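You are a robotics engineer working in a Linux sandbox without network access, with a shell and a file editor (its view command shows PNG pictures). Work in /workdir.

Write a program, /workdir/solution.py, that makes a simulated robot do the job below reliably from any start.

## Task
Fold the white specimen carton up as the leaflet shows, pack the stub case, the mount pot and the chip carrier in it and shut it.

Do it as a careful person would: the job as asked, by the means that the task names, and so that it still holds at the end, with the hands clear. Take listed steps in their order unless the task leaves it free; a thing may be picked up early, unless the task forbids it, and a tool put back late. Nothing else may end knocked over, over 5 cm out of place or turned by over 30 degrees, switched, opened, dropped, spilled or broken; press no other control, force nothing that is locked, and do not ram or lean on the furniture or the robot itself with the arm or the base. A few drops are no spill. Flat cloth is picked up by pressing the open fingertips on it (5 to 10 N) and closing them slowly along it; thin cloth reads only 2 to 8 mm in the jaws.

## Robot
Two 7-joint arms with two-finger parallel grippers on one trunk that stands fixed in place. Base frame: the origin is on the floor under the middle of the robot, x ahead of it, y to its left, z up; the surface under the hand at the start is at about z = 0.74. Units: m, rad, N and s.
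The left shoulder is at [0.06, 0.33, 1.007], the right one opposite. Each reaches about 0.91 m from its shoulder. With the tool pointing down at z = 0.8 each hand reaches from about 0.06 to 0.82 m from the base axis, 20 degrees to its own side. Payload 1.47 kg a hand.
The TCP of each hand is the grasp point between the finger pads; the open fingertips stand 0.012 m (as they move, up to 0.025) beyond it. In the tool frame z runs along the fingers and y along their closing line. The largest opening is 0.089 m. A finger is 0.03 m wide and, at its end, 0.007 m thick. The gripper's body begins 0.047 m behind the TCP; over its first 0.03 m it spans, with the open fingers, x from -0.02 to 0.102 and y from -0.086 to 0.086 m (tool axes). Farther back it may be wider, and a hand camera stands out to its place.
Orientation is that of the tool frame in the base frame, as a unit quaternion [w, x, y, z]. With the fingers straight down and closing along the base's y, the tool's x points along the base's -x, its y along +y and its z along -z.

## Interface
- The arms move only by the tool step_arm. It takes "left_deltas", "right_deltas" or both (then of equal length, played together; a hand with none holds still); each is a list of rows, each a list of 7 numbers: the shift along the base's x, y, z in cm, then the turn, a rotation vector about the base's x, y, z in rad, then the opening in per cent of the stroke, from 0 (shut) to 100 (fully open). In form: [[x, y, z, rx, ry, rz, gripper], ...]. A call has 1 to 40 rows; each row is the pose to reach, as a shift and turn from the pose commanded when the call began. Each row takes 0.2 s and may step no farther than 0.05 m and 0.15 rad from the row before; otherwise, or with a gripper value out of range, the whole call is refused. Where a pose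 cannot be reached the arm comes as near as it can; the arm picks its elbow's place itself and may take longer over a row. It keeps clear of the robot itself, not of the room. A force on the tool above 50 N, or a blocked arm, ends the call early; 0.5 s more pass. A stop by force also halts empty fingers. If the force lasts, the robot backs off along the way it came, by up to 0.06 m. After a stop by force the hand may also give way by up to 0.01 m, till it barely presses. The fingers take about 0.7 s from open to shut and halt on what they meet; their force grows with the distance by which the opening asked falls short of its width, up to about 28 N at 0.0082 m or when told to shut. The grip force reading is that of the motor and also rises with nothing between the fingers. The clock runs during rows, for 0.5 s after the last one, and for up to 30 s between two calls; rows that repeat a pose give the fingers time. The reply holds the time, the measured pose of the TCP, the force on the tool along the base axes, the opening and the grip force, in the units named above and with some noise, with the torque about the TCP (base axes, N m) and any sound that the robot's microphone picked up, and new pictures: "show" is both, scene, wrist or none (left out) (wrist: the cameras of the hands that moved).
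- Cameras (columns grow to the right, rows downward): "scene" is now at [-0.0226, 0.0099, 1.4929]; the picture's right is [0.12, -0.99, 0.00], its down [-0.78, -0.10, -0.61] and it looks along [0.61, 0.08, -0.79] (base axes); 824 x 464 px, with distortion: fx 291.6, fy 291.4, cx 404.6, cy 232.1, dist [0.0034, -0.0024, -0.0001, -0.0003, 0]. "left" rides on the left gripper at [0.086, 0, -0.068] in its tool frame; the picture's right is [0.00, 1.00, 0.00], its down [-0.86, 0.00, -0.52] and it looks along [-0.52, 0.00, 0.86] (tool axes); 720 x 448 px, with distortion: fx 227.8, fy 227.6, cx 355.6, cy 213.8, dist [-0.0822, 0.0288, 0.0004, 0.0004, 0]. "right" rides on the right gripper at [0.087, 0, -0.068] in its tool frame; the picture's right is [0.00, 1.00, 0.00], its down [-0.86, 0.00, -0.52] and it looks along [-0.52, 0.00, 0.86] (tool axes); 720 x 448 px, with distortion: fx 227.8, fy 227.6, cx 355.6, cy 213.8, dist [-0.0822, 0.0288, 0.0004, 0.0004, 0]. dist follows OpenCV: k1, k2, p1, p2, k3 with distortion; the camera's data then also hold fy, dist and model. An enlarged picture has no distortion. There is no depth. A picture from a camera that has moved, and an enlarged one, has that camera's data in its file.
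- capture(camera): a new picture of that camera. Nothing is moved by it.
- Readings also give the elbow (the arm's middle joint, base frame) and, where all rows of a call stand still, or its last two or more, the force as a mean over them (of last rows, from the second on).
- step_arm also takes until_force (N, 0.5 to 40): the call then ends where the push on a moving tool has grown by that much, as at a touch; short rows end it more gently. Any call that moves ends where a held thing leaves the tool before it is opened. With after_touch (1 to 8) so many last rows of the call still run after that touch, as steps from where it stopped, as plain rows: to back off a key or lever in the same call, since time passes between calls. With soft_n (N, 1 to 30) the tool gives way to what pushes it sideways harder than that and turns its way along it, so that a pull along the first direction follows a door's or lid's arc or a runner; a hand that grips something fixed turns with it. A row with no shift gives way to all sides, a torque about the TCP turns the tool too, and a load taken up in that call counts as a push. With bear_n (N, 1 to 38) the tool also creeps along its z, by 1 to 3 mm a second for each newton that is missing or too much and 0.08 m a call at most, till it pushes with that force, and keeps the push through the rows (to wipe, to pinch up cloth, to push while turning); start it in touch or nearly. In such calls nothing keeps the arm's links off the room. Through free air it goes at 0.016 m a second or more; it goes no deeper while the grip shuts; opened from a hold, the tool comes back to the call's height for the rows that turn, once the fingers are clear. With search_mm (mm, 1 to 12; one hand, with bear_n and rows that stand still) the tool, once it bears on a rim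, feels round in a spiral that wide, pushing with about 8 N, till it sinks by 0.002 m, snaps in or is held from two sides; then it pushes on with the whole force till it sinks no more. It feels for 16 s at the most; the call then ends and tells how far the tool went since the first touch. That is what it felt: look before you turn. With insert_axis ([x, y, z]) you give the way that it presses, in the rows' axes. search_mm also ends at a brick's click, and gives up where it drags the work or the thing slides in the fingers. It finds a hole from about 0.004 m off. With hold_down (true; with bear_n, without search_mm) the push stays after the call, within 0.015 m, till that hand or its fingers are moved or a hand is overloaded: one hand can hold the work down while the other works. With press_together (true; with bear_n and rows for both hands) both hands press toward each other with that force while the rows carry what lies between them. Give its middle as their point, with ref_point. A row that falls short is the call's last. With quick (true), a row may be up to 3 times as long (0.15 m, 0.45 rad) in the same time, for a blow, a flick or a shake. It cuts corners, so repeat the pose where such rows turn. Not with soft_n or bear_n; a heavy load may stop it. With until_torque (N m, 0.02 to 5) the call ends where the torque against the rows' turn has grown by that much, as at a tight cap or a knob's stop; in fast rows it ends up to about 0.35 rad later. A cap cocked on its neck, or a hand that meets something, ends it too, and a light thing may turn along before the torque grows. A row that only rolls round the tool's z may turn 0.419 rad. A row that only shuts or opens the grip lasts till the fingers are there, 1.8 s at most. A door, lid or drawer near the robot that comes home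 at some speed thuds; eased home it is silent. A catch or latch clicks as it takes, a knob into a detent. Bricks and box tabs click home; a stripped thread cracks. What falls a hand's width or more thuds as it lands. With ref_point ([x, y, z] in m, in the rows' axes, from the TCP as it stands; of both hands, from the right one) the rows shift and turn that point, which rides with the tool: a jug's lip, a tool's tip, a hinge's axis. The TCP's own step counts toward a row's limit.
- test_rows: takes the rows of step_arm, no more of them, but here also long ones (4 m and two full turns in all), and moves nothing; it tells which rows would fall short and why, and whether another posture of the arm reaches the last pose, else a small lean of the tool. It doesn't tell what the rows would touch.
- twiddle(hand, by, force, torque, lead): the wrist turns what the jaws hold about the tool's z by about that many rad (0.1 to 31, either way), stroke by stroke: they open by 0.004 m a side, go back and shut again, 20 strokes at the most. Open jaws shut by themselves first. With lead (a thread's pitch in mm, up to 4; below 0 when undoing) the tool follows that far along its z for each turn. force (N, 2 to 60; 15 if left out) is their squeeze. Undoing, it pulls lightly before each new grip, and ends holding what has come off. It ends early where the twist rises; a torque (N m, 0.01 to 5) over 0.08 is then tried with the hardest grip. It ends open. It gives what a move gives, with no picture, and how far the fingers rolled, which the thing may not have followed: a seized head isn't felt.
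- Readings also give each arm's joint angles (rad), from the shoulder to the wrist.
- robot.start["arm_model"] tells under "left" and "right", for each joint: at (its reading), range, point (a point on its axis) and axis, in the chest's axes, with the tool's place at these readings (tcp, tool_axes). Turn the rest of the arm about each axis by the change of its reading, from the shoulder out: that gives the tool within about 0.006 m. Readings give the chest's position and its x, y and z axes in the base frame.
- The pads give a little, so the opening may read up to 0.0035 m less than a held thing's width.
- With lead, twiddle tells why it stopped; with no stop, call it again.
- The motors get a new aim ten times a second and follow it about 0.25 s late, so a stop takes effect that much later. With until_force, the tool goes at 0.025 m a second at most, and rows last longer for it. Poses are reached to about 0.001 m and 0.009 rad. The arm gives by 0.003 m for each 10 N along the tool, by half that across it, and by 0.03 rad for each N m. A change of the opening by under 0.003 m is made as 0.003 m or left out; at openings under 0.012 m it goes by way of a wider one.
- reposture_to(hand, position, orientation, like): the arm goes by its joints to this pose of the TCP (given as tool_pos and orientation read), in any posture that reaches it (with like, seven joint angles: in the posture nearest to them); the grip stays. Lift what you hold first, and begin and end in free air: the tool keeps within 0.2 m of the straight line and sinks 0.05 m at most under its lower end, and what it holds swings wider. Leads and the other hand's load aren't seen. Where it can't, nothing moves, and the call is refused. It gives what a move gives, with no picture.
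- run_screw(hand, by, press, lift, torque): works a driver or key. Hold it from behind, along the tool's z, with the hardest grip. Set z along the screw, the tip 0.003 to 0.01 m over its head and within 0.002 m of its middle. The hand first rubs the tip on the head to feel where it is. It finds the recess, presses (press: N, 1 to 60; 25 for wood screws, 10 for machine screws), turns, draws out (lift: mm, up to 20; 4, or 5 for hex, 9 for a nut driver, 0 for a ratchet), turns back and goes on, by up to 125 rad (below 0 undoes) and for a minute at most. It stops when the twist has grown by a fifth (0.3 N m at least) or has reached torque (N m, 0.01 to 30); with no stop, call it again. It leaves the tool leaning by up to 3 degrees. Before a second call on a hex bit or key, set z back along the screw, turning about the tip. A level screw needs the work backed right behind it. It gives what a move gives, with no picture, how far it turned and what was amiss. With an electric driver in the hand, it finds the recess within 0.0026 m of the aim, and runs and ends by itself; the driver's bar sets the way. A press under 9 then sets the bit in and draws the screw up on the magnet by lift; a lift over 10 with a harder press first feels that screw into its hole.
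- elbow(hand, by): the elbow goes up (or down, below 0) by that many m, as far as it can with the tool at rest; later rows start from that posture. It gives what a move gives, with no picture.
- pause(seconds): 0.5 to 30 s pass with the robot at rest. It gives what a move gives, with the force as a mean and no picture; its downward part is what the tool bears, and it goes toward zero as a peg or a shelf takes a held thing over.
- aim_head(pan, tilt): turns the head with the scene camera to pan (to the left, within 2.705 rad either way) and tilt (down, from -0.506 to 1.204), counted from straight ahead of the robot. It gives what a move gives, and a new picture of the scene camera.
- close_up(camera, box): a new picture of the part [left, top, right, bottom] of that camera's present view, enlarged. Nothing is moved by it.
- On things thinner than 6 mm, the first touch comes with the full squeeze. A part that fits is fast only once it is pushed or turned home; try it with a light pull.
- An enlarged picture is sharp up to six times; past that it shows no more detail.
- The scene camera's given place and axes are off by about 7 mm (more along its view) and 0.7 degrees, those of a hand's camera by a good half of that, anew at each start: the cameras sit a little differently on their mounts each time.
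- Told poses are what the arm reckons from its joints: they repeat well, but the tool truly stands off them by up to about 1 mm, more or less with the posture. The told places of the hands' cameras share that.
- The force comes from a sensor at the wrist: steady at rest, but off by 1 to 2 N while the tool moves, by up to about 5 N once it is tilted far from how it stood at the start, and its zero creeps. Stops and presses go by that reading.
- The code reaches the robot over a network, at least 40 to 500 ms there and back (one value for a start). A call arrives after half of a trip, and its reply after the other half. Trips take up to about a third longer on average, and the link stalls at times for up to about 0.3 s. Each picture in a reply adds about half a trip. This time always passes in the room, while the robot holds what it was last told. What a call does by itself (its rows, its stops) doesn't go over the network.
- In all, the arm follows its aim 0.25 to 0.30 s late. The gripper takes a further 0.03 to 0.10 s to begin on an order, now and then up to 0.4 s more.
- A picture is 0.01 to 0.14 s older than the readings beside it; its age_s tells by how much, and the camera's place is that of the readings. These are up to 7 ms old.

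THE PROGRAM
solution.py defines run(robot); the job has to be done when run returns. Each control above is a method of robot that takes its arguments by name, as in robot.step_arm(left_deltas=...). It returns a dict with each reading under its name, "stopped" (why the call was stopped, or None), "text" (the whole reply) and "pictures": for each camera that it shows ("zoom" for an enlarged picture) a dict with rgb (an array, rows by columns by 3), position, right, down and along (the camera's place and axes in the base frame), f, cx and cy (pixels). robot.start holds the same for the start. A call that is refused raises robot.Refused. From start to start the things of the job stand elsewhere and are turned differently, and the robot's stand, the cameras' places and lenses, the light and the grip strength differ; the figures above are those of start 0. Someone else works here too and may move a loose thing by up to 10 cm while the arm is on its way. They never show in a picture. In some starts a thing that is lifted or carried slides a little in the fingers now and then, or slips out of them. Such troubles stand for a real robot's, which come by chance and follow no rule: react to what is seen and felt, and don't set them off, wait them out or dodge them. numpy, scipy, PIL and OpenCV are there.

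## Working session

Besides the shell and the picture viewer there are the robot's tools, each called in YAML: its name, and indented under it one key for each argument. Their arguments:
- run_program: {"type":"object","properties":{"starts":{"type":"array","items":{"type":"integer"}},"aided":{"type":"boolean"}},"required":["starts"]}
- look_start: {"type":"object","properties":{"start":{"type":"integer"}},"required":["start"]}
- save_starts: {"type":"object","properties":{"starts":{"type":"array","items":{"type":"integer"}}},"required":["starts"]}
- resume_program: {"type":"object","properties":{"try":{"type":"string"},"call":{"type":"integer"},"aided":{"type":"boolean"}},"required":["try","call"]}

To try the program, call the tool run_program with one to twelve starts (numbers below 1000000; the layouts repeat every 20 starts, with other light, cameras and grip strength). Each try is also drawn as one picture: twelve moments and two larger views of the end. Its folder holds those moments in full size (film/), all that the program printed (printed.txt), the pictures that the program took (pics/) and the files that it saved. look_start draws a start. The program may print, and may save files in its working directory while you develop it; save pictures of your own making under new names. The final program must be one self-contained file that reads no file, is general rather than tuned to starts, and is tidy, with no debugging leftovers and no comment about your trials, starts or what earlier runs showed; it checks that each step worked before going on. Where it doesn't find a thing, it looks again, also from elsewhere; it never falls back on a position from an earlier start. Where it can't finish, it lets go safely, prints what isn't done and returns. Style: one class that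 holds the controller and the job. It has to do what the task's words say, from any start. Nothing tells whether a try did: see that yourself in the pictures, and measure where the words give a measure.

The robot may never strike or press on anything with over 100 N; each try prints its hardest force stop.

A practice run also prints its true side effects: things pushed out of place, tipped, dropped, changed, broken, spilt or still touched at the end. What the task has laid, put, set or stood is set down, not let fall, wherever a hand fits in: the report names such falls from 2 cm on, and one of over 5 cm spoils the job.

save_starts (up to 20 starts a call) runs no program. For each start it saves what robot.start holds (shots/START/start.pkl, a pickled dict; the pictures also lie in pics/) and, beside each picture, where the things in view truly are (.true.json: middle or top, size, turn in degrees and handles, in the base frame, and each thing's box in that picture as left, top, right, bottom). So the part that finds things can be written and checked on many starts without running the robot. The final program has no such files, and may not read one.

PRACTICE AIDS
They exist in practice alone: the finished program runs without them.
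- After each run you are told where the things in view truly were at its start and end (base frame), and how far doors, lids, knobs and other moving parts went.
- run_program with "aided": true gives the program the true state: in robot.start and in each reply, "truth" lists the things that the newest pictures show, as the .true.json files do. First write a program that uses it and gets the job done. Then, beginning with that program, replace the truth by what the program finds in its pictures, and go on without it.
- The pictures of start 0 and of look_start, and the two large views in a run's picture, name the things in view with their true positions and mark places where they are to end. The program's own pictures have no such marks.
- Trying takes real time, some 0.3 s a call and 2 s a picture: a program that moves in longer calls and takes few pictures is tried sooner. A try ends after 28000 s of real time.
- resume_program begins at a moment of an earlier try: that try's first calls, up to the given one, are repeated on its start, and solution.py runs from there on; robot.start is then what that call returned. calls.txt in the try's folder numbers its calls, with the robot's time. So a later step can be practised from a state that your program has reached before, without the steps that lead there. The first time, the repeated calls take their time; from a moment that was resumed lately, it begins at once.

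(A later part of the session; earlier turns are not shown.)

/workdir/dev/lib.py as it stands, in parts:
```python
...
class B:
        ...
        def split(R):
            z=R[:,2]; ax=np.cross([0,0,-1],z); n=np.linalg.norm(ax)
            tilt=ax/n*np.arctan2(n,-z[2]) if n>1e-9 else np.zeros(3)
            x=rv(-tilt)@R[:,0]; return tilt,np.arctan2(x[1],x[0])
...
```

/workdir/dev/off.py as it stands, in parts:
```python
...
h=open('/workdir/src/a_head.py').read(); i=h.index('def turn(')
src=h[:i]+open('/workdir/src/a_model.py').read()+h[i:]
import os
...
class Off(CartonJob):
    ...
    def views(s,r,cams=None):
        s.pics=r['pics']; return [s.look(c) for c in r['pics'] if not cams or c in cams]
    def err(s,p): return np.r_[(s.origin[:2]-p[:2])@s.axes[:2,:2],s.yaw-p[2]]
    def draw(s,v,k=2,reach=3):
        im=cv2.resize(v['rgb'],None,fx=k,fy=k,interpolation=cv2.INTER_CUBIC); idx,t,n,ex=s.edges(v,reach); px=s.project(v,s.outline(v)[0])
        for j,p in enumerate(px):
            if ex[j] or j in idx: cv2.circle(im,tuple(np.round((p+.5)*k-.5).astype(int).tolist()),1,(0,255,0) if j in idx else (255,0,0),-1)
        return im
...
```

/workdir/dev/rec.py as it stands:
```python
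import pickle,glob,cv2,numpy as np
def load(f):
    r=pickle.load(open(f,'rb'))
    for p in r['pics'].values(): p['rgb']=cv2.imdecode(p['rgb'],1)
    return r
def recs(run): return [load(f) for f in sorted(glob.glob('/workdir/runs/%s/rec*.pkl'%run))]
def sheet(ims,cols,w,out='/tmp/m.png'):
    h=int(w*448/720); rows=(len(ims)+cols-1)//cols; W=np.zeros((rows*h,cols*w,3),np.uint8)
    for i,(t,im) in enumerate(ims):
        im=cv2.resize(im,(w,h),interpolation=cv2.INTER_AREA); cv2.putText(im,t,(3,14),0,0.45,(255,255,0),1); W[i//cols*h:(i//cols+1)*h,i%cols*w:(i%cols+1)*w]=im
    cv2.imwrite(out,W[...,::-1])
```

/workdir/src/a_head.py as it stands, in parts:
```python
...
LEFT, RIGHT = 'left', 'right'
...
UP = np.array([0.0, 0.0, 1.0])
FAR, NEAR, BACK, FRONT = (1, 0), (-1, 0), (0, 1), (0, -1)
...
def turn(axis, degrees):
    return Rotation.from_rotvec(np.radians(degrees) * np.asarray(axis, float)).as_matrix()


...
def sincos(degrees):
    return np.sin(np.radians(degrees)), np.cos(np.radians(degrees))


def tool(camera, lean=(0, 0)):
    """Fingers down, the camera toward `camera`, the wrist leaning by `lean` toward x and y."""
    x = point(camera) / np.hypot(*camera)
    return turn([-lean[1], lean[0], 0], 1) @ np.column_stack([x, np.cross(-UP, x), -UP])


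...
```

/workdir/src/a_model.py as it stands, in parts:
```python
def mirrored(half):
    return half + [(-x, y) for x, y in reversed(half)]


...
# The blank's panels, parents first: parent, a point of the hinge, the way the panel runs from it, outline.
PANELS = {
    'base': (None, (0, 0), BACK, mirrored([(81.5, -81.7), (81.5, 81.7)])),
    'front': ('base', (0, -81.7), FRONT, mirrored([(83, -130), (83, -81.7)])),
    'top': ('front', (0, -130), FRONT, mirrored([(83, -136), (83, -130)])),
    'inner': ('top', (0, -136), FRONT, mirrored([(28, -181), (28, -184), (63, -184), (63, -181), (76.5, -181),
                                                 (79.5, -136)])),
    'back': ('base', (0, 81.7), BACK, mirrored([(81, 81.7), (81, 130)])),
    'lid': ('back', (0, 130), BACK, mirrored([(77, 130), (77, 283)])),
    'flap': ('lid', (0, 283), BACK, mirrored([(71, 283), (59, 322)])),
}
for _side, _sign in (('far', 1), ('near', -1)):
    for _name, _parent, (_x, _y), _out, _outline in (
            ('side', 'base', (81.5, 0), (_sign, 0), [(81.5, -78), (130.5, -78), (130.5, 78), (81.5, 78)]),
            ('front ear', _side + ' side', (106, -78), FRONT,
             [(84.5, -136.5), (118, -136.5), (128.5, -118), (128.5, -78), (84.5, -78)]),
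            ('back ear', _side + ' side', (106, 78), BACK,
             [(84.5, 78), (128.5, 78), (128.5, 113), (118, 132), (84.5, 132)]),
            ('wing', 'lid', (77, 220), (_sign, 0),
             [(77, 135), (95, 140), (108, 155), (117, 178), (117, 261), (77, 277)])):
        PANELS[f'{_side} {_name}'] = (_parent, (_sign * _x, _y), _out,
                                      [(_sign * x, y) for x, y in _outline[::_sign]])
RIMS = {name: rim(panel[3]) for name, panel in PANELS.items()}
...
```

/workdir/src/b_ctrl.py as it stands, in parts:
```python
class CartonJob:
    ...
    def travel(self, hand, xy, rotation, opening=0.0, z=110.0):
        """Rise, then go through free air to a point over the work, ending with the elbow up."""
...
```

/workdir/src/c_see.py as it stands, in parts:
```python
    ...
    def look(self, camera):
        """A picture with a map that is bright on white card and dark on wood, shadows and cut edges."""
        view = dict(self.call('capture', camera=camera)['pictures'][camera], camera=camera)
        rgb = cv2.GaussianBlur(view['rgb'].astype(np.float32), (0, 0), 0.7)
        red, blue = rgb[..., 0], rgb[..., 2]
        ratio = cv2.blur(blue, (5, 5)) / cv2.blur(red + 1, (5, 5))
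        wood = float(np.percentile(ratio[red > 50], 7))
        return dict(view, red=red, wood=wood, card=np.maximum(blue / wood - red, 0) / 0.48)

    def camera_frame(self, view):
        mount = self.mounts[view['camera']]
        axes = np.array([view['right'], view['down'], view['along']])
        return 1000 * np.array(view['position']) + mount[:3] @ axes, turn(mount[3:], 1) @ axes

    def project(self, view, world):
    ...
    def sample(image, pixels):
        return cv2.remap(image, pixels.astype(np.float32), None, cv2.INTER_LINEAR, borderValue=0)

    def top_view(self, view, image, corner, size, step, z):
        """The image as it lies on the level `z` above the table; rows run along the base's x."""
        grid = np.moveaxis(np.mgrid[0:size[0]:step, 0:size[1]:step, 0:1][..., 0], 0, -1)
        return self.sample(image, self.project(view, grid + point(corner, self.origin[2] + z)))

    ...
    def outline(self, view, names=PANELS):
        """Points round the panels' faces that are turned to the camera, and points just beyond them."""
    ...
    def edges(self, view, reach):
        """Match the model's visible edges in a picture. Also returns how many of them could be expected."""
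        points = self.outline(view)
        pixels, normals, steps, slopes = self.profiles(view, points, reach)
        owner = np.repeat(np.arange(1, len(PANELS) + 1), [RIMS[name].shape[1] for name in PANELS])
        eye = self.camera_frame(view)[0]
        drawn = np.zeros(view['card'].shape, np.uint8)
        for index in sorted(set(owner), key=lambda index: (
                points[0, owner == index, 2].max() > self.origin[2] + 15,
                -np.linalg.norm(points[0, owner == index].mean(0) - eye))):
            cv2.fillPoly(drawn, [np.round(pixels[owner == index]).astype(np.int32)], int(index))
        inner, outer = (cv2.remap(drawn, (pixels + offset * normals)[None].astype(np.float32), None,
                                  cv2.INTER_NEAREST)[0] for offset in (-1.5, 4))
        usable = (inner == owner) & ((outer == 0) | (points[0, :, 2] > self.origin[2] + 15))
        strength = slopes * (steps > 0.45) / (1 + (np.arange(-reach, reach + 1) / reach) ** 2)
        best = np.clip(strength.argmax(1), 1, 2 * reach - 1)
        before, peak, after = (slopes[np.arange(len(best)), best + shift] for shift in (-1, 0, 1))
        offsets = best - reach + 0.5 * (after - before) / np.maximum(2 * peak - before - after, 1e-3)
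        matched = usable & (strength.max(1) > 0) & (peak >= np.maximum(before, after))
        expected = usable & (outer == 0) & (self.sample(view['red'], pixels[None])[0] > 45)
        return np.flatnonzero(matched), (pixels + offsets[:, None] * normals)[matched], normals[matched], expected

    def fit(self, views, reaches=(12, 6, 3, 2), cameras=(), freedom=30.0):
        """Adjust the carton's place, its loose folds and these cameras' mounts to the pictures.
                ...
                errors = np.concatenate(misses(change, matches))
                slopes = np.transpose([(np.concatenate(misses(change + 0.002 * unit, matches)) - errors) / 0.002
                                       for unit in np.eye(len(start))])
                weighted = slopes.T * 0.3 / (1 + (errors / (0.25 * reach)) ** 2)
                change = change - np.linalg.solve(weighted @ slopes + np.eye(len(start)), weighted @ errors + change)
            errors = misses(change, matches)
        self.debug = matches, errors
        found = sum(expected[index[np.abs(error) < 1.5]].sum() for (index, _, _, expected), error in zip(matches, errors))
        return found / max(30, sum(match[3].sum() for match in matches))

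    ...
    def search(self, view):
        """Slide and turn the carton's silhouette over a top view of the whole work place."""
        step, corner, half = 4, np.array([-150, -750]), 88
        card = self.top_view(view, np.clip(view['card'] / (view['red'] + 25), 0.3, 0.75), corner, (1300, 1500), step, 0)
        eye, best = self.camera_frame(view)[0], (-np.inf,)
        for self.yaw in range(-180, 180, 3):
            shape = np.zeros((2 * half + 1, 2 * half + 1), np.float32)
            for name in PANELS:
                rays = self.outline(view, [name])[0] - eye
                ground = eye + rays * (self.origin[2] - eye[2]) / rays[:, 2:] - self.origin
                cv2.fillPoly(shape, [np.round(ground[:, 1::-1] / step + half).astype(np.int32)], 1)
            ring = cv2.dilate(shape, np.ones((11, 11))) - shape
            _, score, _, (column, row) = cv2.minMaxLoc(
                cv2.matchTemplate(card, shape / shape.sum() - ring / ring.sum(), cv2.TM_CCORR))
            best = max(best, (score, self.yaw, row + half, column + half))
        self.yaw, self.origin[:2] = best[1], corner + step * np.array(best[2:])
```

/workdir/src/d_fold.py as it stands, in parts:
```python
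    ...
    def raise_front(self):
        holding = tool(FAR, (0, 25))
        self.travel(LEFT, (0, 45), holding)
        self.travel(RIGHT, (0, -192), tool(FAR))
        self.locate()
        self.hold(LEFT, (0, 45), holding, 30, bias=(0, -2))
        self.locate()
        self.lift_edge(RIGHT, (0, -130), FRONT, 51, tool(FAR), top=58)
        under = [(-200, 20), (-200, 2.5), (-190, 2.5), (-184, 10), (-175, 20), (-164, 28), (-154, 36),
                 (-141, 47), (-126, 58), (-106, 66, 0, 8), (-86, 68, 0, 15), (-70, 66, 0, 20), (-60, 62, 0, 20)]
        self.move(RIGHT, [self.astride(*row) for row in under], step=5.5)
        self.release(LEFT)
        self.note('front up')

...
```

```bash
cd /workdir; python3 - <<'E'
s=open('src/a_model.py').read()
a=s.index("PANELS = {"); b=s.index("        PANELS[f'")
s=s[:a]+'''PANELS = {
    'base': (None, (0, 0), BACK, mirrored([(81.5, -81.7), (81.5, 81.7)])),
    'front': ('base', (0, -81.7), FRONT, mirrored([(83.6, -130), (83.6, -81.7)])),
    'top': ('front', (0, -130), FRONT, mirrored([(79.5, -136), (79.5, -130)])),
    'inner': ('top', (0, -136), FRONT, mirrored([(27, -183.6), (30, -186.5), (60, -186.5), (63, -183.6),
                                                 (76.4, -183.6), (79.2, -136)])),
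    'back': ('base', (0, 81.7), BACK, mirrored([(81.8, 81.7), (81.8, 130)])),
    'lid': ('back', (0, 130), BACK, mirrored([(77.7, 130), (77.7, 283)])),
    'flap': ('lid', (0, 283), BACK, mirrored([(72.3, 283), (60.7, 322)])),
}
for _side, _sign in (('far', 1), ('near', -1)):
    for _name, _parent, (_x, _y), _out, _outline in (
            ('side', 'base', (81.5, 0), (_sign, 0), [(81.5, -78), (130.4, -78), (130.4, 78), (81.5, 78)]),
            ('front ear', _side + ' side', (106, -78), FRONT,
             [(85.2, -139), (118.6, -139), (128.3, -118.5), (128.3, -78), (85.2, -78)]),
            ('back ear', _side + ' side', (106, 78), BACK,
             [(85, 78), (128, 78), (128, 113), (118.2, 133), (85, 133)]),
            ('wing', 'lid', (77, 220), (_sign, 0),
             [(77.7, 135.3), (85, 137), (92, 141.3), (101, 150.8), (110, 164.5), (117.2, 179.5), (117.2, 259.8),
              (77.7, 275.7)])):
'''+s[b:]
open('src/a_model.py','w').write(s)
s=open('src/d_fold.py').read()
s=s.replace("FRONT, 51, tool(FAR), top=58)","FRONT, 53.5, tool(FAR), top=58)").replace("self.travel(RIGHT, (0, -192), tool(FAR))","self.travel(RIGHT, (0, -194), tool(FAR))")
open('src/d_fold.py','w').write(s)
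E
cd dev; cat > t3.py <<'E'
from off import *
rng=np.random.default_rng(0); ims=[]
for run in sys.argv[1:]:
    R=recs(run); s=Off(); cal=[r for r in R if r['tag']=='cal']; V=sum((s.views(r) for r in cal),[]); p=cal[0]['pose']
    s.origin[:2]=p[:2]+[4,-4]; s.yaw=p[2]+1; q=s.fit(V,(12,6,3,2,2),cameras=('left','right','scene'))
    print(run,'cal',s.err(p),'q%.2f'%q,np.array([np.sqrt(np.mean(np.clip(e,-1.5,1.5)**2)) for e in s.debug[1]]))
    for i,r in enumerate(R):
        if i<len(R) and r['tag'] in('','parked','end'):
            V=s.views(r); p=r['pose']; s.origin[:2]=p[:2]+rng.normal(0,2,2); s.yaw=p[2]+rng.normal(0,.5); A=r['angles']; s.angles.update(A)
            s.loose={n for n in A if abs(A[n])>5}
            if A['inner']>85 and A['top']>80: s.loose-={'inner','top','front','far side','near side','far front ear','near front ear'}
            for n in s.loose: s.angles[n]+=rng.normal(0,4)
            t=time.time(); q=s.fit(V); 
            print(i,s.err(p),'q%.2f n%s t%.1f'%(q,[(len(m[0]),int(m[3].sum())) for m in s.debug[0]],time.time()-t),' '.join('%s:%.0f'%(''.join(w[0] for w in n.split()),s.angles[n]-A[n]) for n in sorted(s.loose) if abs(s.angles[n]-A[n])>2))
            if i in(16,20,26,28): ims+=[(str(i),s.draw(v)) for v in V]
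sheet(ims[:8],2,900)
E
python3 t3.py 044_start1
```

```text
044_start1 cal [ 0.31  0.87 -0.08] q0.89 [0.35 0.3  0.16 0.22 0.18 0.22 0.27]
6 [ 0.2   1.01 -0.13] q0.66 n[(214, 298), (113, 198)] t0.1 
7 [-0.06  1.45  0.32] q0.54 n[(82, 191), (131, 199)] t0.1 
8 [0.62 1.34 0.04] q0.80 n[(154, 219), (195, 214)] t0.1 
9 [0.83 0.85 0.1 ] q0.52 n[(127, 221), (72, 154)] t0.1 
10 [0.26 1.08 0.01] q0.97 n[(198, 204), (0, 0)] t0.1 
11 [-0.24  0.61  0.02] q0.66 n[(143, 176), (70, 135)] t0.1 ns:-2
12 [0.34 0.67 0.22] q0.58 n[(88, 176), (103, 139)] t0.1 fs:-4
13 [0.52 1.07 0.07] q0.88 n[(81, 83), (127, 142)] t0.1 nfe:3
14 [ 0.56 -0.15  0.27] q0.59 n[(126, 191), (46, 78)] t0.2 ffe:3 nfe:-5
15 [1.46 0.46 0.27] q0.50 n[(109, 186), (30, 84)] t0.2 fbe:5 ffe:-5 fs:4 nfe:7 ns:8
16 [ 0.36  0.8  -0.1 ] q0.66 n[(197, 261), (168, 203)] t0.2 
17 [-0.05  0.92  0.22] q0.54 n[(81, 163), (171, 205)] t0.2 
18 [-0.08  0.51  0.02] q0.63 n[(209, 194), (169, 249)] t0.2 f:-3 i:5
19 [-0.    0.35  0.09] q0.29 n[(73, 128), (63, 143)] t0.2 fbe:6 ffe:-4 fs:5 f:-9 i:-3 nbe:15 nfe:-3
20 [0.37 0.78 0.05] q0.77 n[(258, 292), (179, 203)] t0.2 ffe:3 f:-4 i:-9 nfe:2 t:-17
21 [-0.52  1.03 -0.05] q0.61 n[(135, 174), (140, 265)] t0.1 fbe:2
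22 [0.13 1.29 0.07] q0.53 n[(130, 196), (73, 183)] t0.1 fbe:-3 nbe:3
23 [0.52 1.71 0.07] q0.72 n[(153, 184), (166, 229)] t0.1 fbe:2 fw:-2
24 [0.03 1.29 0.17] q0.50 n[(63, 170), (142, 231)] t0.1 fbe:-5 nbe:-3
25 [ 0.34  0.89 -0.03] q0.72 n[(197, 196), (211, 278)] t0.2 
26 [-0.71  0.99 -0.11] q0.44 n[(145, 207), (82, 160)] t0.2 fbe:3
27 [ 0.28  0.05 -0.13] q0.75 n[(296, 358)] t0.1 nbe:-8
28 [-0.   -1.35 -0.06] q0.42 n[(190, 325), (122, 272)] t0.2 fbe:-6 nbe:-3
29 [ 0.14 -1.02 -0.05] q0.41 n[(167, 337), (87, 235)] t0.2 fw:8 nbe:-3
30 [ 0.84 -0.7  -0.13] q0.77 n[(210, 227)] t0.1 f:2 l:2 nbe:4 nw:4
```

View /tmp/m.png

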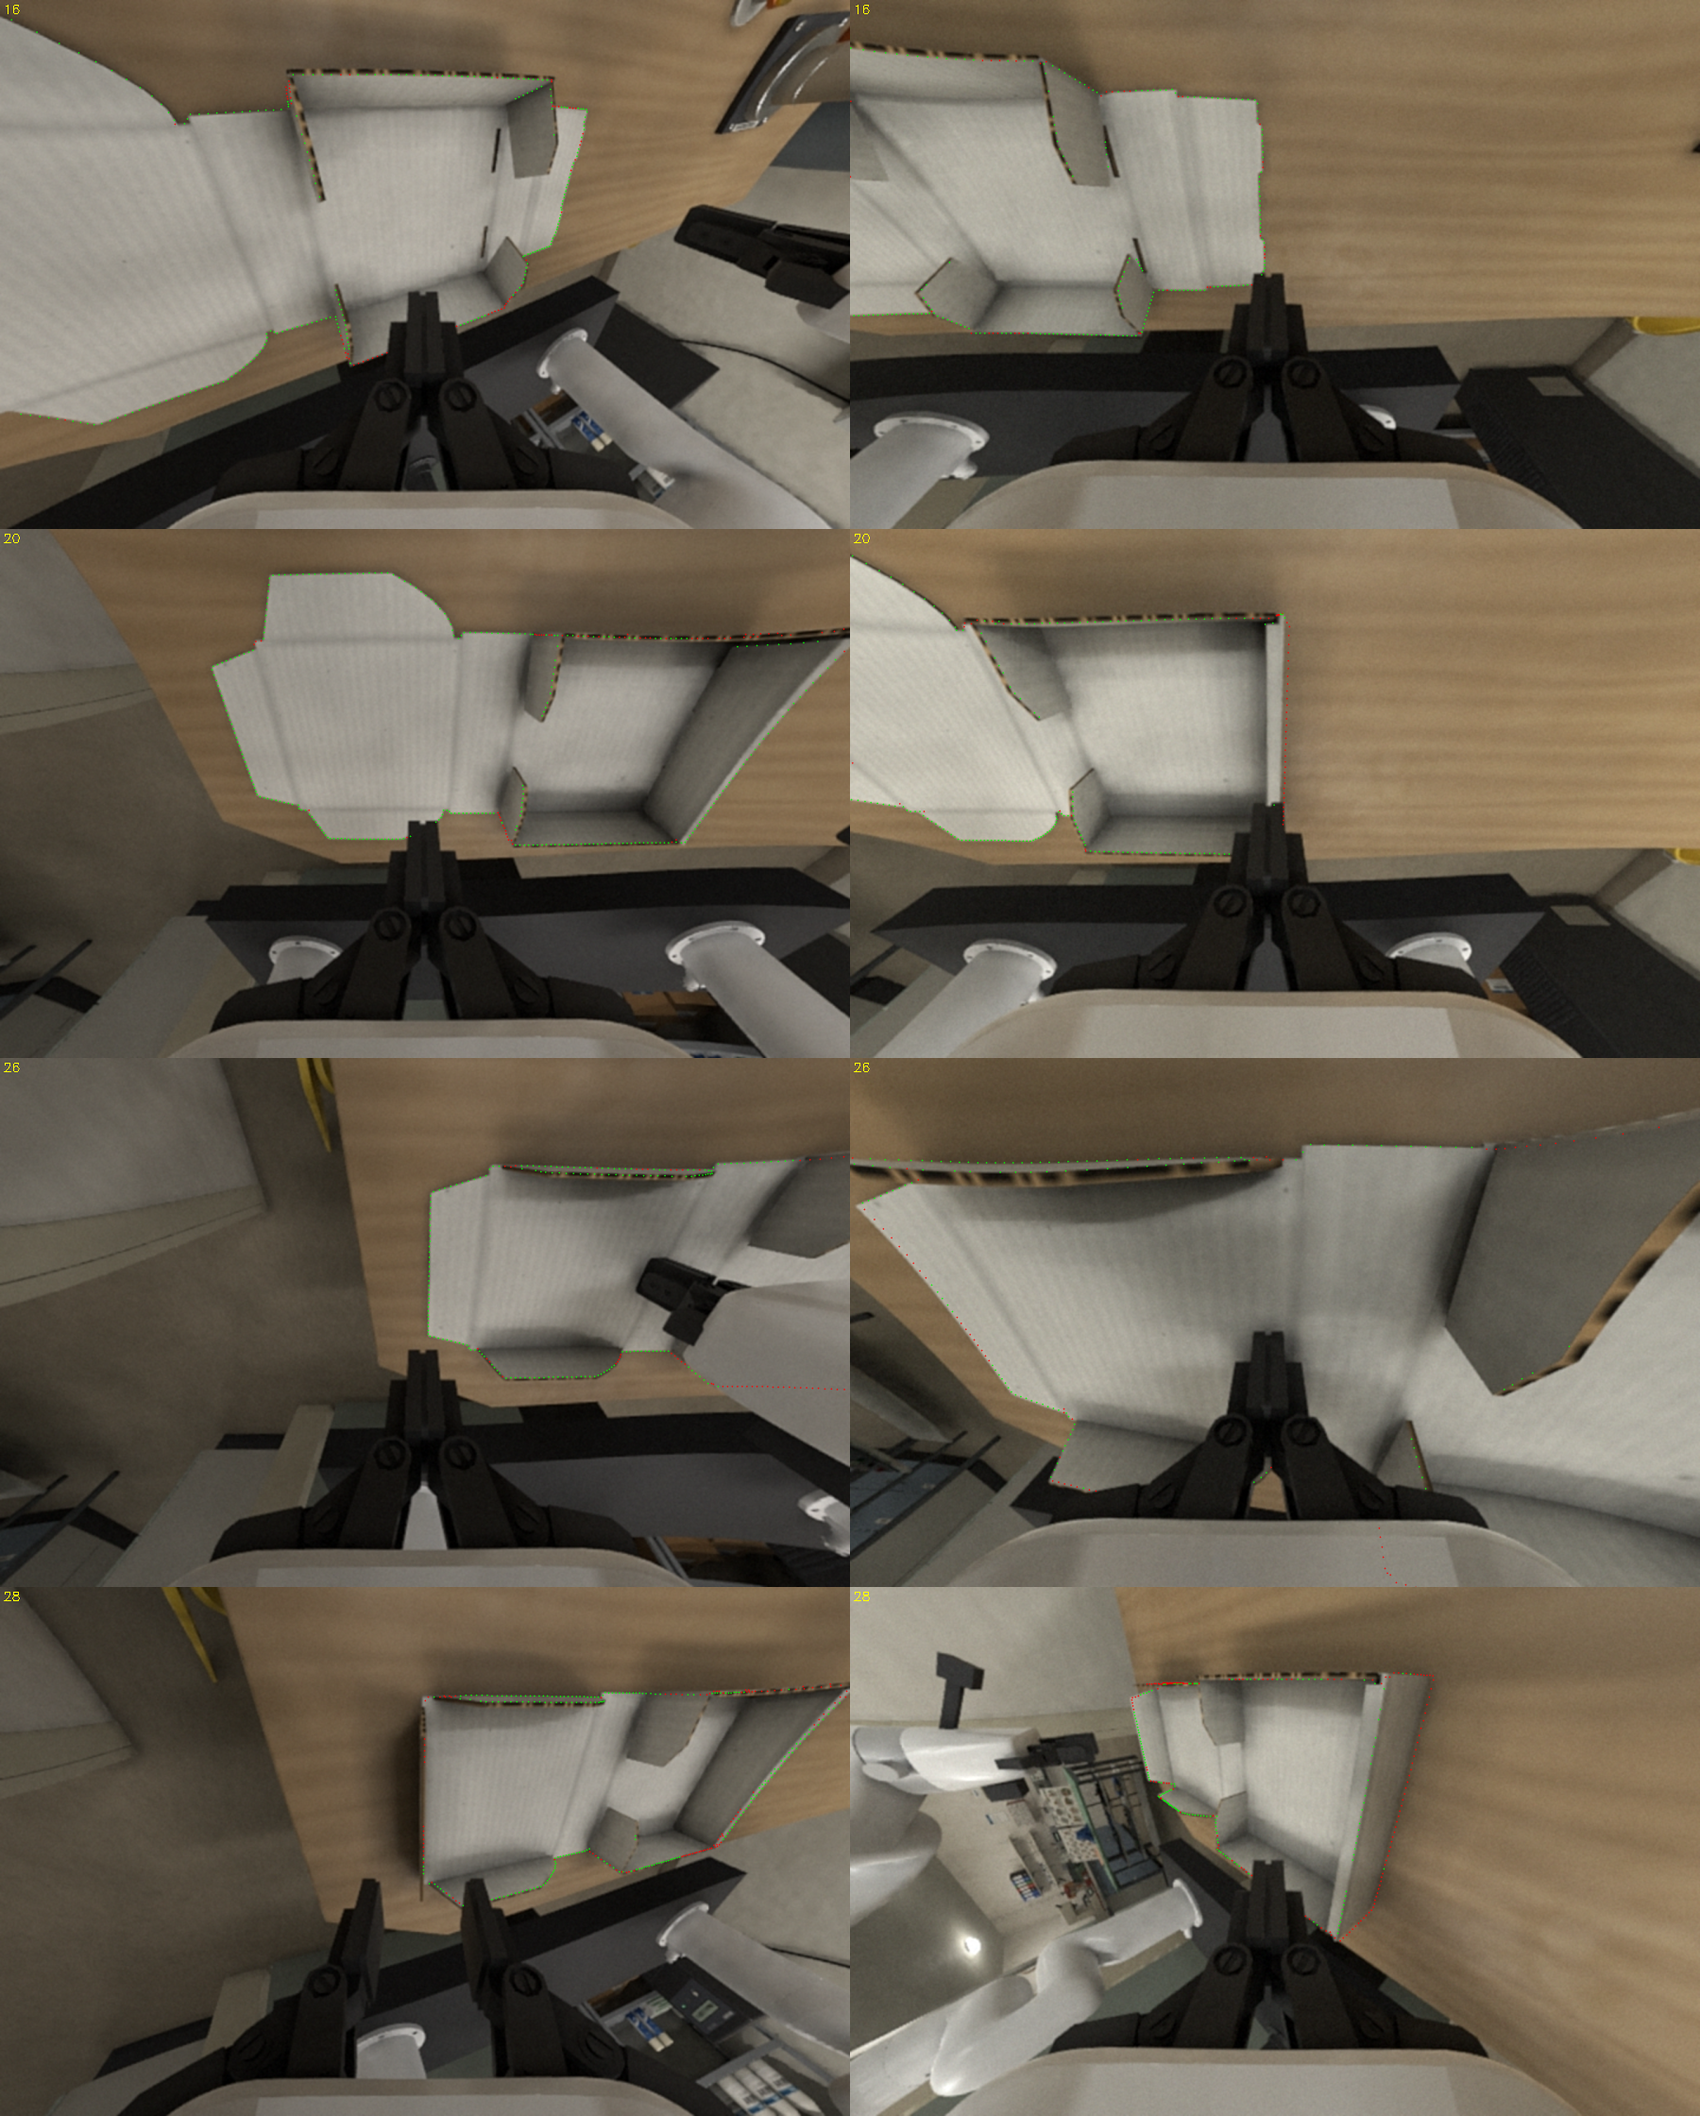

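```bash
cd /workdir
python3 - <<'E'
s=open('src/c_see.py').read()
s=s.replace("""        expected = usable & (outer == 0) & (self.sample(view['red'], pixels[None])[0] > 45)
""","""        expected = usable & (outer == 0) & (self.sample(view['table'], (pixels + 5 * normals)[None])[0] > 0.9)
""").replace("""        return dict(view, red=red, wood=wood, card=np.maximum(blue / wood - red, 0) / 0.48)""",
"""        table = (abs(ratio / wood - 1) < 0.12) & (red > 40) & (abs(rgb[..., 1] / (red + 1) / wood ** 0.45 - 1) < 0.15)
        return dict(view, rgb=rgb, red=red, wood=wood, table=table.astype(np.float32),
                    card=np.maximum(blue / wood - red, 0) / 0.48)""").replace("max(30, sum(","max(60, sum(")
open('src/c_see.py','w').write(s)
E
sed -i "s/im=cv2.resize(v\['rgb'\],/im=cv2.resize(v['rgb'].astype(np.uint8),/" dev/off.py
cd dev; cat > t4.py <<'E'
from off import *
import json
ims=[]
for n in range(20):
    st=pickle.load(open('../shots/%d/start.pkl'%n,'rb')); s=Off(); s.pics=st['pictures']; v=s.look('scene')
    T={t['name']:t for t in (lambda j:j if isinstance(j,list) else j['things'])(json.load(open('../shots/%d/pics/000_scene.true.json'%n)))}
    for c in('left','right'):
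        for t in (lambda j:j if isinstance(j,list) else j['things'])(json.load(open('../shots/%d/pics/000_%s.true.json'%(n,c)))): T.setdefault(t['name'],t)
    m=s.top_view(v,v['table'],(100,-700),(900,1300),4,0)>0.5; m=cv2.morphologyEx(m.astype(np.uint8),cv2.MORPH_OPEN,np.ones((3,3)))
    k,l,stt,_=cv2.connectedComponentsWithStats(m); big=np.isin(l,[i for i in range(1,k) if stt[i,4]>400]); r,c=np.nonzero(big[:,90:]); near=100+4*np.percentile(r,.2); L=-700+4*(90+np.percentile(c,99.8))
    c=T['white specimen carton']; print(n,'near %d L %d | blank %d %d %d |'%(near,L,c['centre'][0]*1000-near,c['centre'][1]*1000-L,c['yaw']),' '.join('%s %d,%d'%(k[:4],T[k]['centre'][0]*1000-near,T[k]['centre'][1]*1000-L) for k in('stub case','mount pot','chip carrier','new target') if k in T))
    im=s.top_view(v,v['rgb'],(100,-700),(900,1300),4,0).astype(np.uint8); im[big,2]=200; ims.append((str(n),im[::-1,::-1].copy()))
sheet(ims,5,360)
print(T['stub case'],T['mount pot'],T['chip carrier'],T['new target'])
E
python3 t4.py
```

```text
0 near 168 L 420 | blank 335 -430 0 | stub 599,-275 moun 569,-447 chip 559,-568
1 near 160 L 364 | blank 268 -307 -11 | stub 510,-214 moun 484,-385 chip 492,-494
2 near 176 L 408 | blank 291 -326 20 | stub 448,-147 moun 487,-305 chip 456,-537
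3 near 172 L 296 | blank 346 -415 33 | stub 454,-181 moun 522,-295 chip 567,-400
4 near 172 L 352 | blank 268 -484 3 | stub 404,-147 moun 422,-437 chip 448,-544
5 near 168 L 408 | blank 309 -405 23 | stub 454,-239 moun 459,-131 chip 486,-329
6 near 170 L 292 | blank 335 -435 16 | stub 524,-159 moun 520,-330 chip 550,-424
7 near 172 L 400 | blank 230 -308 27 | stub 416,-248 moun 483,-352 chip 402,-516
8 near 176 L 308 | blank 171 -462 -17 | stub 372,-202 moun 371,-305 chip 363,-467
9 near 176 L 352 | blank 179 -387 -12 | stub 365,-328 moun 370,-93 chip 391,-214
10 near 172 L 408 | blank 291 -408 25 | stub 488,-496 moun 566,-336 chip 573,-489 new  468,-778
11 near 180 L 404 | blank 188 -297 13 | stub 407,-249 moun 421,-391 chip 360,-526
12 near 160 L 356 | blank 396 -445 9 | stub 598,-260 moun 573,-426 chip 592,-328
13 near 176 L 296 | blank 427 -511 25 | stub 572,-313 moun 434,-115 chip 494,-212
14 near 168 L 340 | blank 383 -261 15 | stub 592,-245 moun 556,-154 chip 514,-528
15 near 184 L 452 | blank 191 -445 15 | stub 352,-199 moun 413,-306 chip 415,-533 new  356,-772
16 near 168 L 348 | blank 211 -365 -3 | stub 394,-314 moun 396,-124 chip 380,-470
17 near 164 L 592 | blank 386 -640 7 | stub 572,-472 moun 571,-561 chip 598,-688
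18 near 168 L 284 | blank 214 -307 9 | stub 447,-161 moun 348,-514 chip 446,-430
19 near 172 L 460 | blank 196 -421 3 | stub 360,-214 moun 386,-297 chip 402,-370Traceback (most recent call last):
  File "/workdir/dev/t4.py", line 14, in <module>
    print(T['stub case'],T['mount pot'],T['chip carrier'],T['new target'])
                                                          ~^^^^^^^^^^^^^^
KeyError: 'new target'
```

View /tmp/m.png

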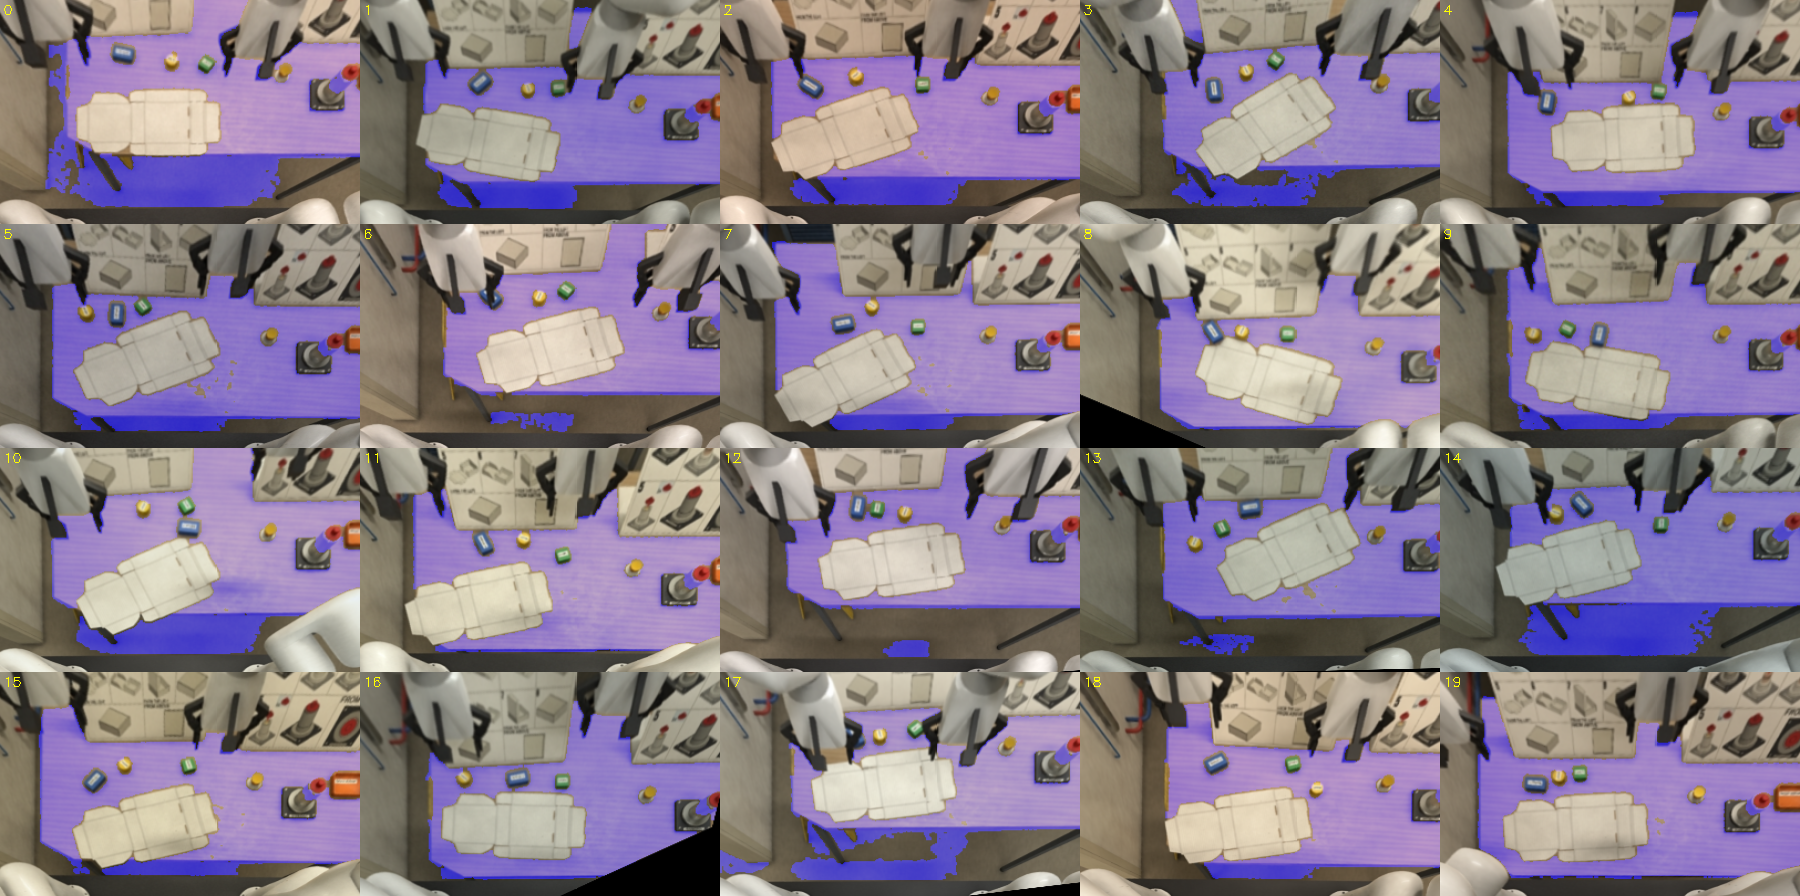

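```bash
cd /workdir; cat >> src/a_model.py <<'E'
E
python3 - <<'E'
s=open('src/a_model.py').read().rstrip('\n')+'''

# Things to pack, in order: half length, half width, height, corner radius, and their place in the carton.
ITEMS = {'stub case': (36, 22, 20, 3, (-34, 2)), 'mount pot': (21, 21, 21, 21, (34, 30)),
         'chip carrier': (22, 22, 18, 3, (34, -26))}
COMPASS = np.transpose(sincos(np.arange(0, 360, 10)))

# The part of the base frame's x and y that is mapped: corner, size and cell.
MAP = np.array([-150, -750]), (1300, 1500), 4


'''
s=s.replace("COMPASS = np.transpose(sincos(np.arange(0, 360, 10)))","COMPASS = np.array([(np.cos(angle), np.sin(angle)) for angle in np.radians(np.arange(5, 360, 10))])")
open('src/a_model.py','w').write(s)
s=open('src/c_see.py').read()
s=s.replace('''        step, corner, half = 4, np.array([-150, -750]), 88
        card = self.top_view(view, np.clip(view['card'] / (view['red'] + 25), 0.3, 0.75), corner, (1300, 1500), step, 0)
''','''        (corner, _, step), half = MAP, 88
        card = self.top_view(view, np.clip(view['card'] / (view['red'] + 25), 0.3, 0.75), *MAP)
''').replace("def top_view(self, view, image, corner, size, step, z):","def top_view(self, view, image, corner, size, step, z=0.0):")
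s+='''    # ------------------------------------------------------------------ the table and the items in pictures

    def map_table(self, view):
        """Map how far each place lies inside the table's edge, and how far from anything that stands on it."""
        red = self.top_view(view, view['red'], *MAP)
        wood = self.top_view(view, view['table'], *MAP) > 0.5
        wood &= red > 0.62 * np.percentile(red[wood], 85)
        wood = cv2.morphologyEx(wood.astype(np.uint8), cv2.MORPH_OPEN, np.ones((3, 3)))
        _, labels, sizes, _ = cv2.connectedComponentsWithStats(wood)
        table = np.zeros_like(wood)
        cv2.fillConvexPoly(table, cv2.convexHull(cv2.findNonZero(np.uint8(wood & (sizes[labels, 4] > 1000)))), 1)
        drawn = np.zeros_like(view['red'])
        for name in PANELS:
            cv2.fillPoly(drawn, [np.round(self.project(view, self.outline(view, [name])[0])).astype(np.int32)], 1)
        carton = cv2.dilate(self.top_view(view, drawn, *MAP), np.ones((7, 7))) > 0.5
        things = np.uint8(cv2.erode(table, np.ones((9, 9))) & (1 - wood) & ~carton)
        things = cv2.morphologyEx(things, cv2.MORPH_OPEN, np.ones((4, 4)))
        inside, outside, self.room = (MAP[2] * cv2.distanceTransform(mask, cv2.DIST_L2, 5)
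                                      for mask in (table, 1 - table, 1 - things))
        self.support = inside - outside

    def on_map(self, chart, world):
        cells = (np.asarray(world)[..., 1::-1] - MAP[0][::-1]) / MAP[2]
        return self.sample(chart, cells.reshape(len(cells), -1, 2)).reshape(cells.shape[:-1])

    @staticmethod
    def footprint(name, place, margin=0.0):
        """Points round an item that stands at x, y and turn."""
        half_length, half_width, _, radius, _ = ITEMS[name]
        points = np.sign(COMPASS) * [half_length - radius, half_width - radius] + (radius + margin) * COMPASS
        return place[:2] + points @ turn(UP, place[2])[:2, :2].T

    def find_item(self, view, name, near=None):
        """An item's x, y and turn in the base frame, from the outline of its colour; None if it isn't seen."""
        red, green, blue = np.moveaxis(view['rgb'] / [1, view['wood'] ** 0.45, view['wood']], -1, 0)
        colour = {'stub case': (blue > 2 * red + 10) & (blue > 1.4 * green),
                  'mount pot': (blue < 0.7 * red - 5) & (green > 0.85 * red) & (green < 1.3 * red),
                  'chip carrier': (green > 1.5 * red + 5) & (green > 1.05 * blue)}[name]
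        corner, size = (np.array([150, -650]), (850, 1150)) if near is None else (near[:2] - 170, (340, 340))
        height = ITEMS[name][2]
        mask = np.uint8(self.top_view(view, np.float32(colour), corner, size, 1, height / 2) > 0.4)
        mask = cv2.morphologyEx(mask, cv2.MORPH_CLOSE, np.ones((9, 9)))
        eye = self.camera_frame(view)[0] - self.origin[2] * UP
        blur = 0.5 * eye[2] / view['f']

        def misses(place, extent):
            rays = self.footprint(name, place, place[3]) - eye[:2]
            seen = np.vstack([eye[:2] + rays * (eye[2] - height / 2) / (eye[2] - z) for z in (0, height)])
            return np.r_[(seen @ COMPASS.T).max(0) - extent, 3 * (place[3] + blur)]

        fits = []
        for contour in cv2.findContours(mask, cv2.RETR_EXTERNAL, cv2.CHAIN_APPROX_SIMPLE)[0]:
            hull = cv2.convexHull(contour)
            if 900 < cv2.contourArea(hull) < 9000:
                hull = corner + hull[:, 0, ::-1]
                fits += [least_squares(misses, [*hull.mean(0), yaw, 0], args=((hull @ COMPASS.T).max(0),),
                                       x_scale=[1, 1, 2, 1]) for yaw in (10, 55, 100, 145)]
        best = min(fits, key=lambda fit: fit.cost, default=None)
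        self.debug = [(fit.x, np.sqrt(np.mean(fit.fun ** 2))) for fit in fits]
        return best.x[:3] if best is not None and np.sqrt(np.mean(best.fun ** 2)) < 1.5 + blur else None

'''
open('src/c_see.py','w').write(s)
E
cd dev; cat > t5.py <<'E'
from off import *
ims=[]
for run in('044_start1','044_start3','044_start7','044_start8','044_start13','044_start14'):
    R=recs(run); s=Off(); cal=[r for r in R if r['tag']=='cal']; V=sum((s.views(r) for r in cal),[]); p=cal[0]['pose']
    s.origin[:2]=p[:2]; s.yaw=p[2]; q=s.fit(V,(12,6,3,2,2),cameras=('left','right','scene')); print(run,s.err(p),'%.2f'%q)
    v=s.views(R[0])[0]; s.origin[:2]=R[0]['pose'][:2]; s.yaw=R[0]['pose'][2]; s.fit([v],(3,2)); s.map_table(v)
    im=s.top_view(v,v['rgb'],*MAP).astype(np.uint8); im[abs(s.support)<5]=(255,0,0); im[s.room==0]=(255,0,255); ims.append((run,im[60:290][::-1,::-1].copy()))
    for i,c in((0,'scene'),(6,'right'),(8,'right'),(11,'right')):
        if c not in R[i]['pics']: continue
        v=s.views(R[i],(c,))[0]; o=''
        for n in ITEMS:
            T=R[i]['truth'][n]; t=1000*np.array(T['centre']); f=s.find_item(v,n,None if c=='scene' else t); m=180 if n[0]=='s' else 90
            D=sorted(s.debug,key=lambda e:e[1])
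            o+=' | '+(str(np.r_[f[:2]-t[:2],0 if n[0]=='m' else (f[2]-T['yaw']+m/2)%m-m/2].round(1)) if f is not None else 'None')+(' r%.1f m%.1f'%(D[0][1],D[0][0][3]) if D else '')+''.join(' alt%.1f'%d[1] for d in D[4:5] if np.hypot(*(d[0]-D[0][0])[:2])>20)
        print('  ',i,c,o)
sheet(ims,3,600); print([R[0]['truth'][n] for n in ITEMS])
E
python3 t5.py
```

```text
044_start1 [ 0.31  0.87 -0.08] 0.94
   0 scene  | [ 2.2  0.5 -0.7] r1.5 m-3.0 alt20.2 | [-2.  -0.1  0. ] r2.2 m-1.5 alt3.2 | [ 1.4 -0.6  2.7] r1.6 m-2.9
   6 right  | None | None | [ 1.5 -1.7 -2.3] r1.5 m-2.3
   8 right  | None r5.9 m-5.2 | [1.3 0.1 0. ] r0.6 m-0.9 | [ 2.4 -1.5 -0.1] r1.0 m-1.7
   11 right  | None | None | [2.2 0.1 0.9] r0.7 m-1.3
044_start3 [-0.63  0.53 -0.09] 0.94
   0 scene  | [ 1.2 -0.3  0.8] r1.8 m-3.0 alt14.8 | [-1.8 -1.7  0. ] r1.7 m-1.3 alt2.9 | [ 2.3 -0.8 -3.1] r1.4 m-2.8
   6 right  | None r6.8 m-7.4 | [-1.1 -0.5  0. ] r1.4 m-1.1 | [1.1 0.4 2.8] r1.5 m-2.6
   8 right  | None | None r3.3 m-2.2 | [ 1.1 -0.6 -1.1] r0.9 m-1.4
   11 right  | None | None r5.1 m-4.8 | None r7.5 m-5.2
044_start7 [0.13 0.52 0.19] 0.91
   0 scene  | [ 1.   0.9 -1.2] r2.1 m-3.6 alt25.4 | None r2.6 m-5.0 alt5.5 | [1.8 0.2 0.1] r1.7 m-3.0
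   6 right  | None r2.4 m-3.3 | [0.3 0.9 0. ] r1.1 m-1.2 | [ 1.9  1.2 -0.5] r1.0 m-1.9
   8 right  | None | [1.4 0.9 0. ] r0.4 m-0.7 | None r5.2 m-6.2
   11 right  | None | None r7.8 m-9.5 | None r7.2 m-8.0
044_start8 [-0.74  0.41  0.1 ] 0.91
   0 scene  | [ 1.8 -0.7  0.4] r1.4 m-2.7 alt6.6 | [-3.3  1.2  0. ] r2.6 m-2.2 | [ 1.6 -1.5  0.4] r1.7 m-3.4
   6 right  | None | None | [ 0.6 -2.6 -0.5] r1.0 m-1.4
   8 right  | None | [0.2 0.3 0. ] r0.7 m-0.5 | [ 1.5 -1.3  0.7] r1.1 m-1.8
   11 right  | None | None | None r5.3 m-6.1
044_start13 [ 0.02  0.87 -0.03] 0.95
   0 scene  | [ 4.6 -0.1  0.7] r1.6 m-2.4 alt13.0 | [-0.3  0.9  0. ] r1.8 m-0.8 alt3.5 | [ 2.3  0.4 -0.1] r1.6 m-2.3
   6 right  | None r8.7 m-11.3 | None | None
   8 right  | [2.5 1.7 0.6] r1.1 m-1.5 | None | None
   11 right  | None | None | None
044_start14 [0.08 0.55 0.02] 0.94
   0 scene  | [ 2.2 -0.1  0.7] r2.1 m-3.6 alt9.3 | None r3.4 m-5.9 alt4.0 | [ 1.3 -0.6  7. ] r1.9 m-2.7
   6 right  | None r7.5 m-9.6 | None | None
   8 right  | [2.5 1.7 0.9] r0.9 m-1.7 | None | None r6.0 m-6.6
   11 right  | None | None | [ 0.4 -1.  -0. ] r1.2 m-1.5
[{'name': 'stub case', 'centre': [0.76, 0.095, 0.75], 'size': [0.072, 0.044, 0.02], 'yaw': 41.0, 'tilt': 0, 'foot_top_z': [0.74, 0.76]}, {'name': 'mount pot', 'centre': [0.724, 0.186, 0.75], 'size': [0.042, 0.042, 0.021], 'yaw': 68.0, 'tilt': 0, 'foot_top_z': [0.74, 0.761]}, {'name': 'chip carrier', 'centre': [0.682, -0.188, 0.749], 'size': [0.044, 0.044, 0.018], 'yaw': 178.0, 'tilt': 0, 'foot_top_z': [0.74, 0.758]}]
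```

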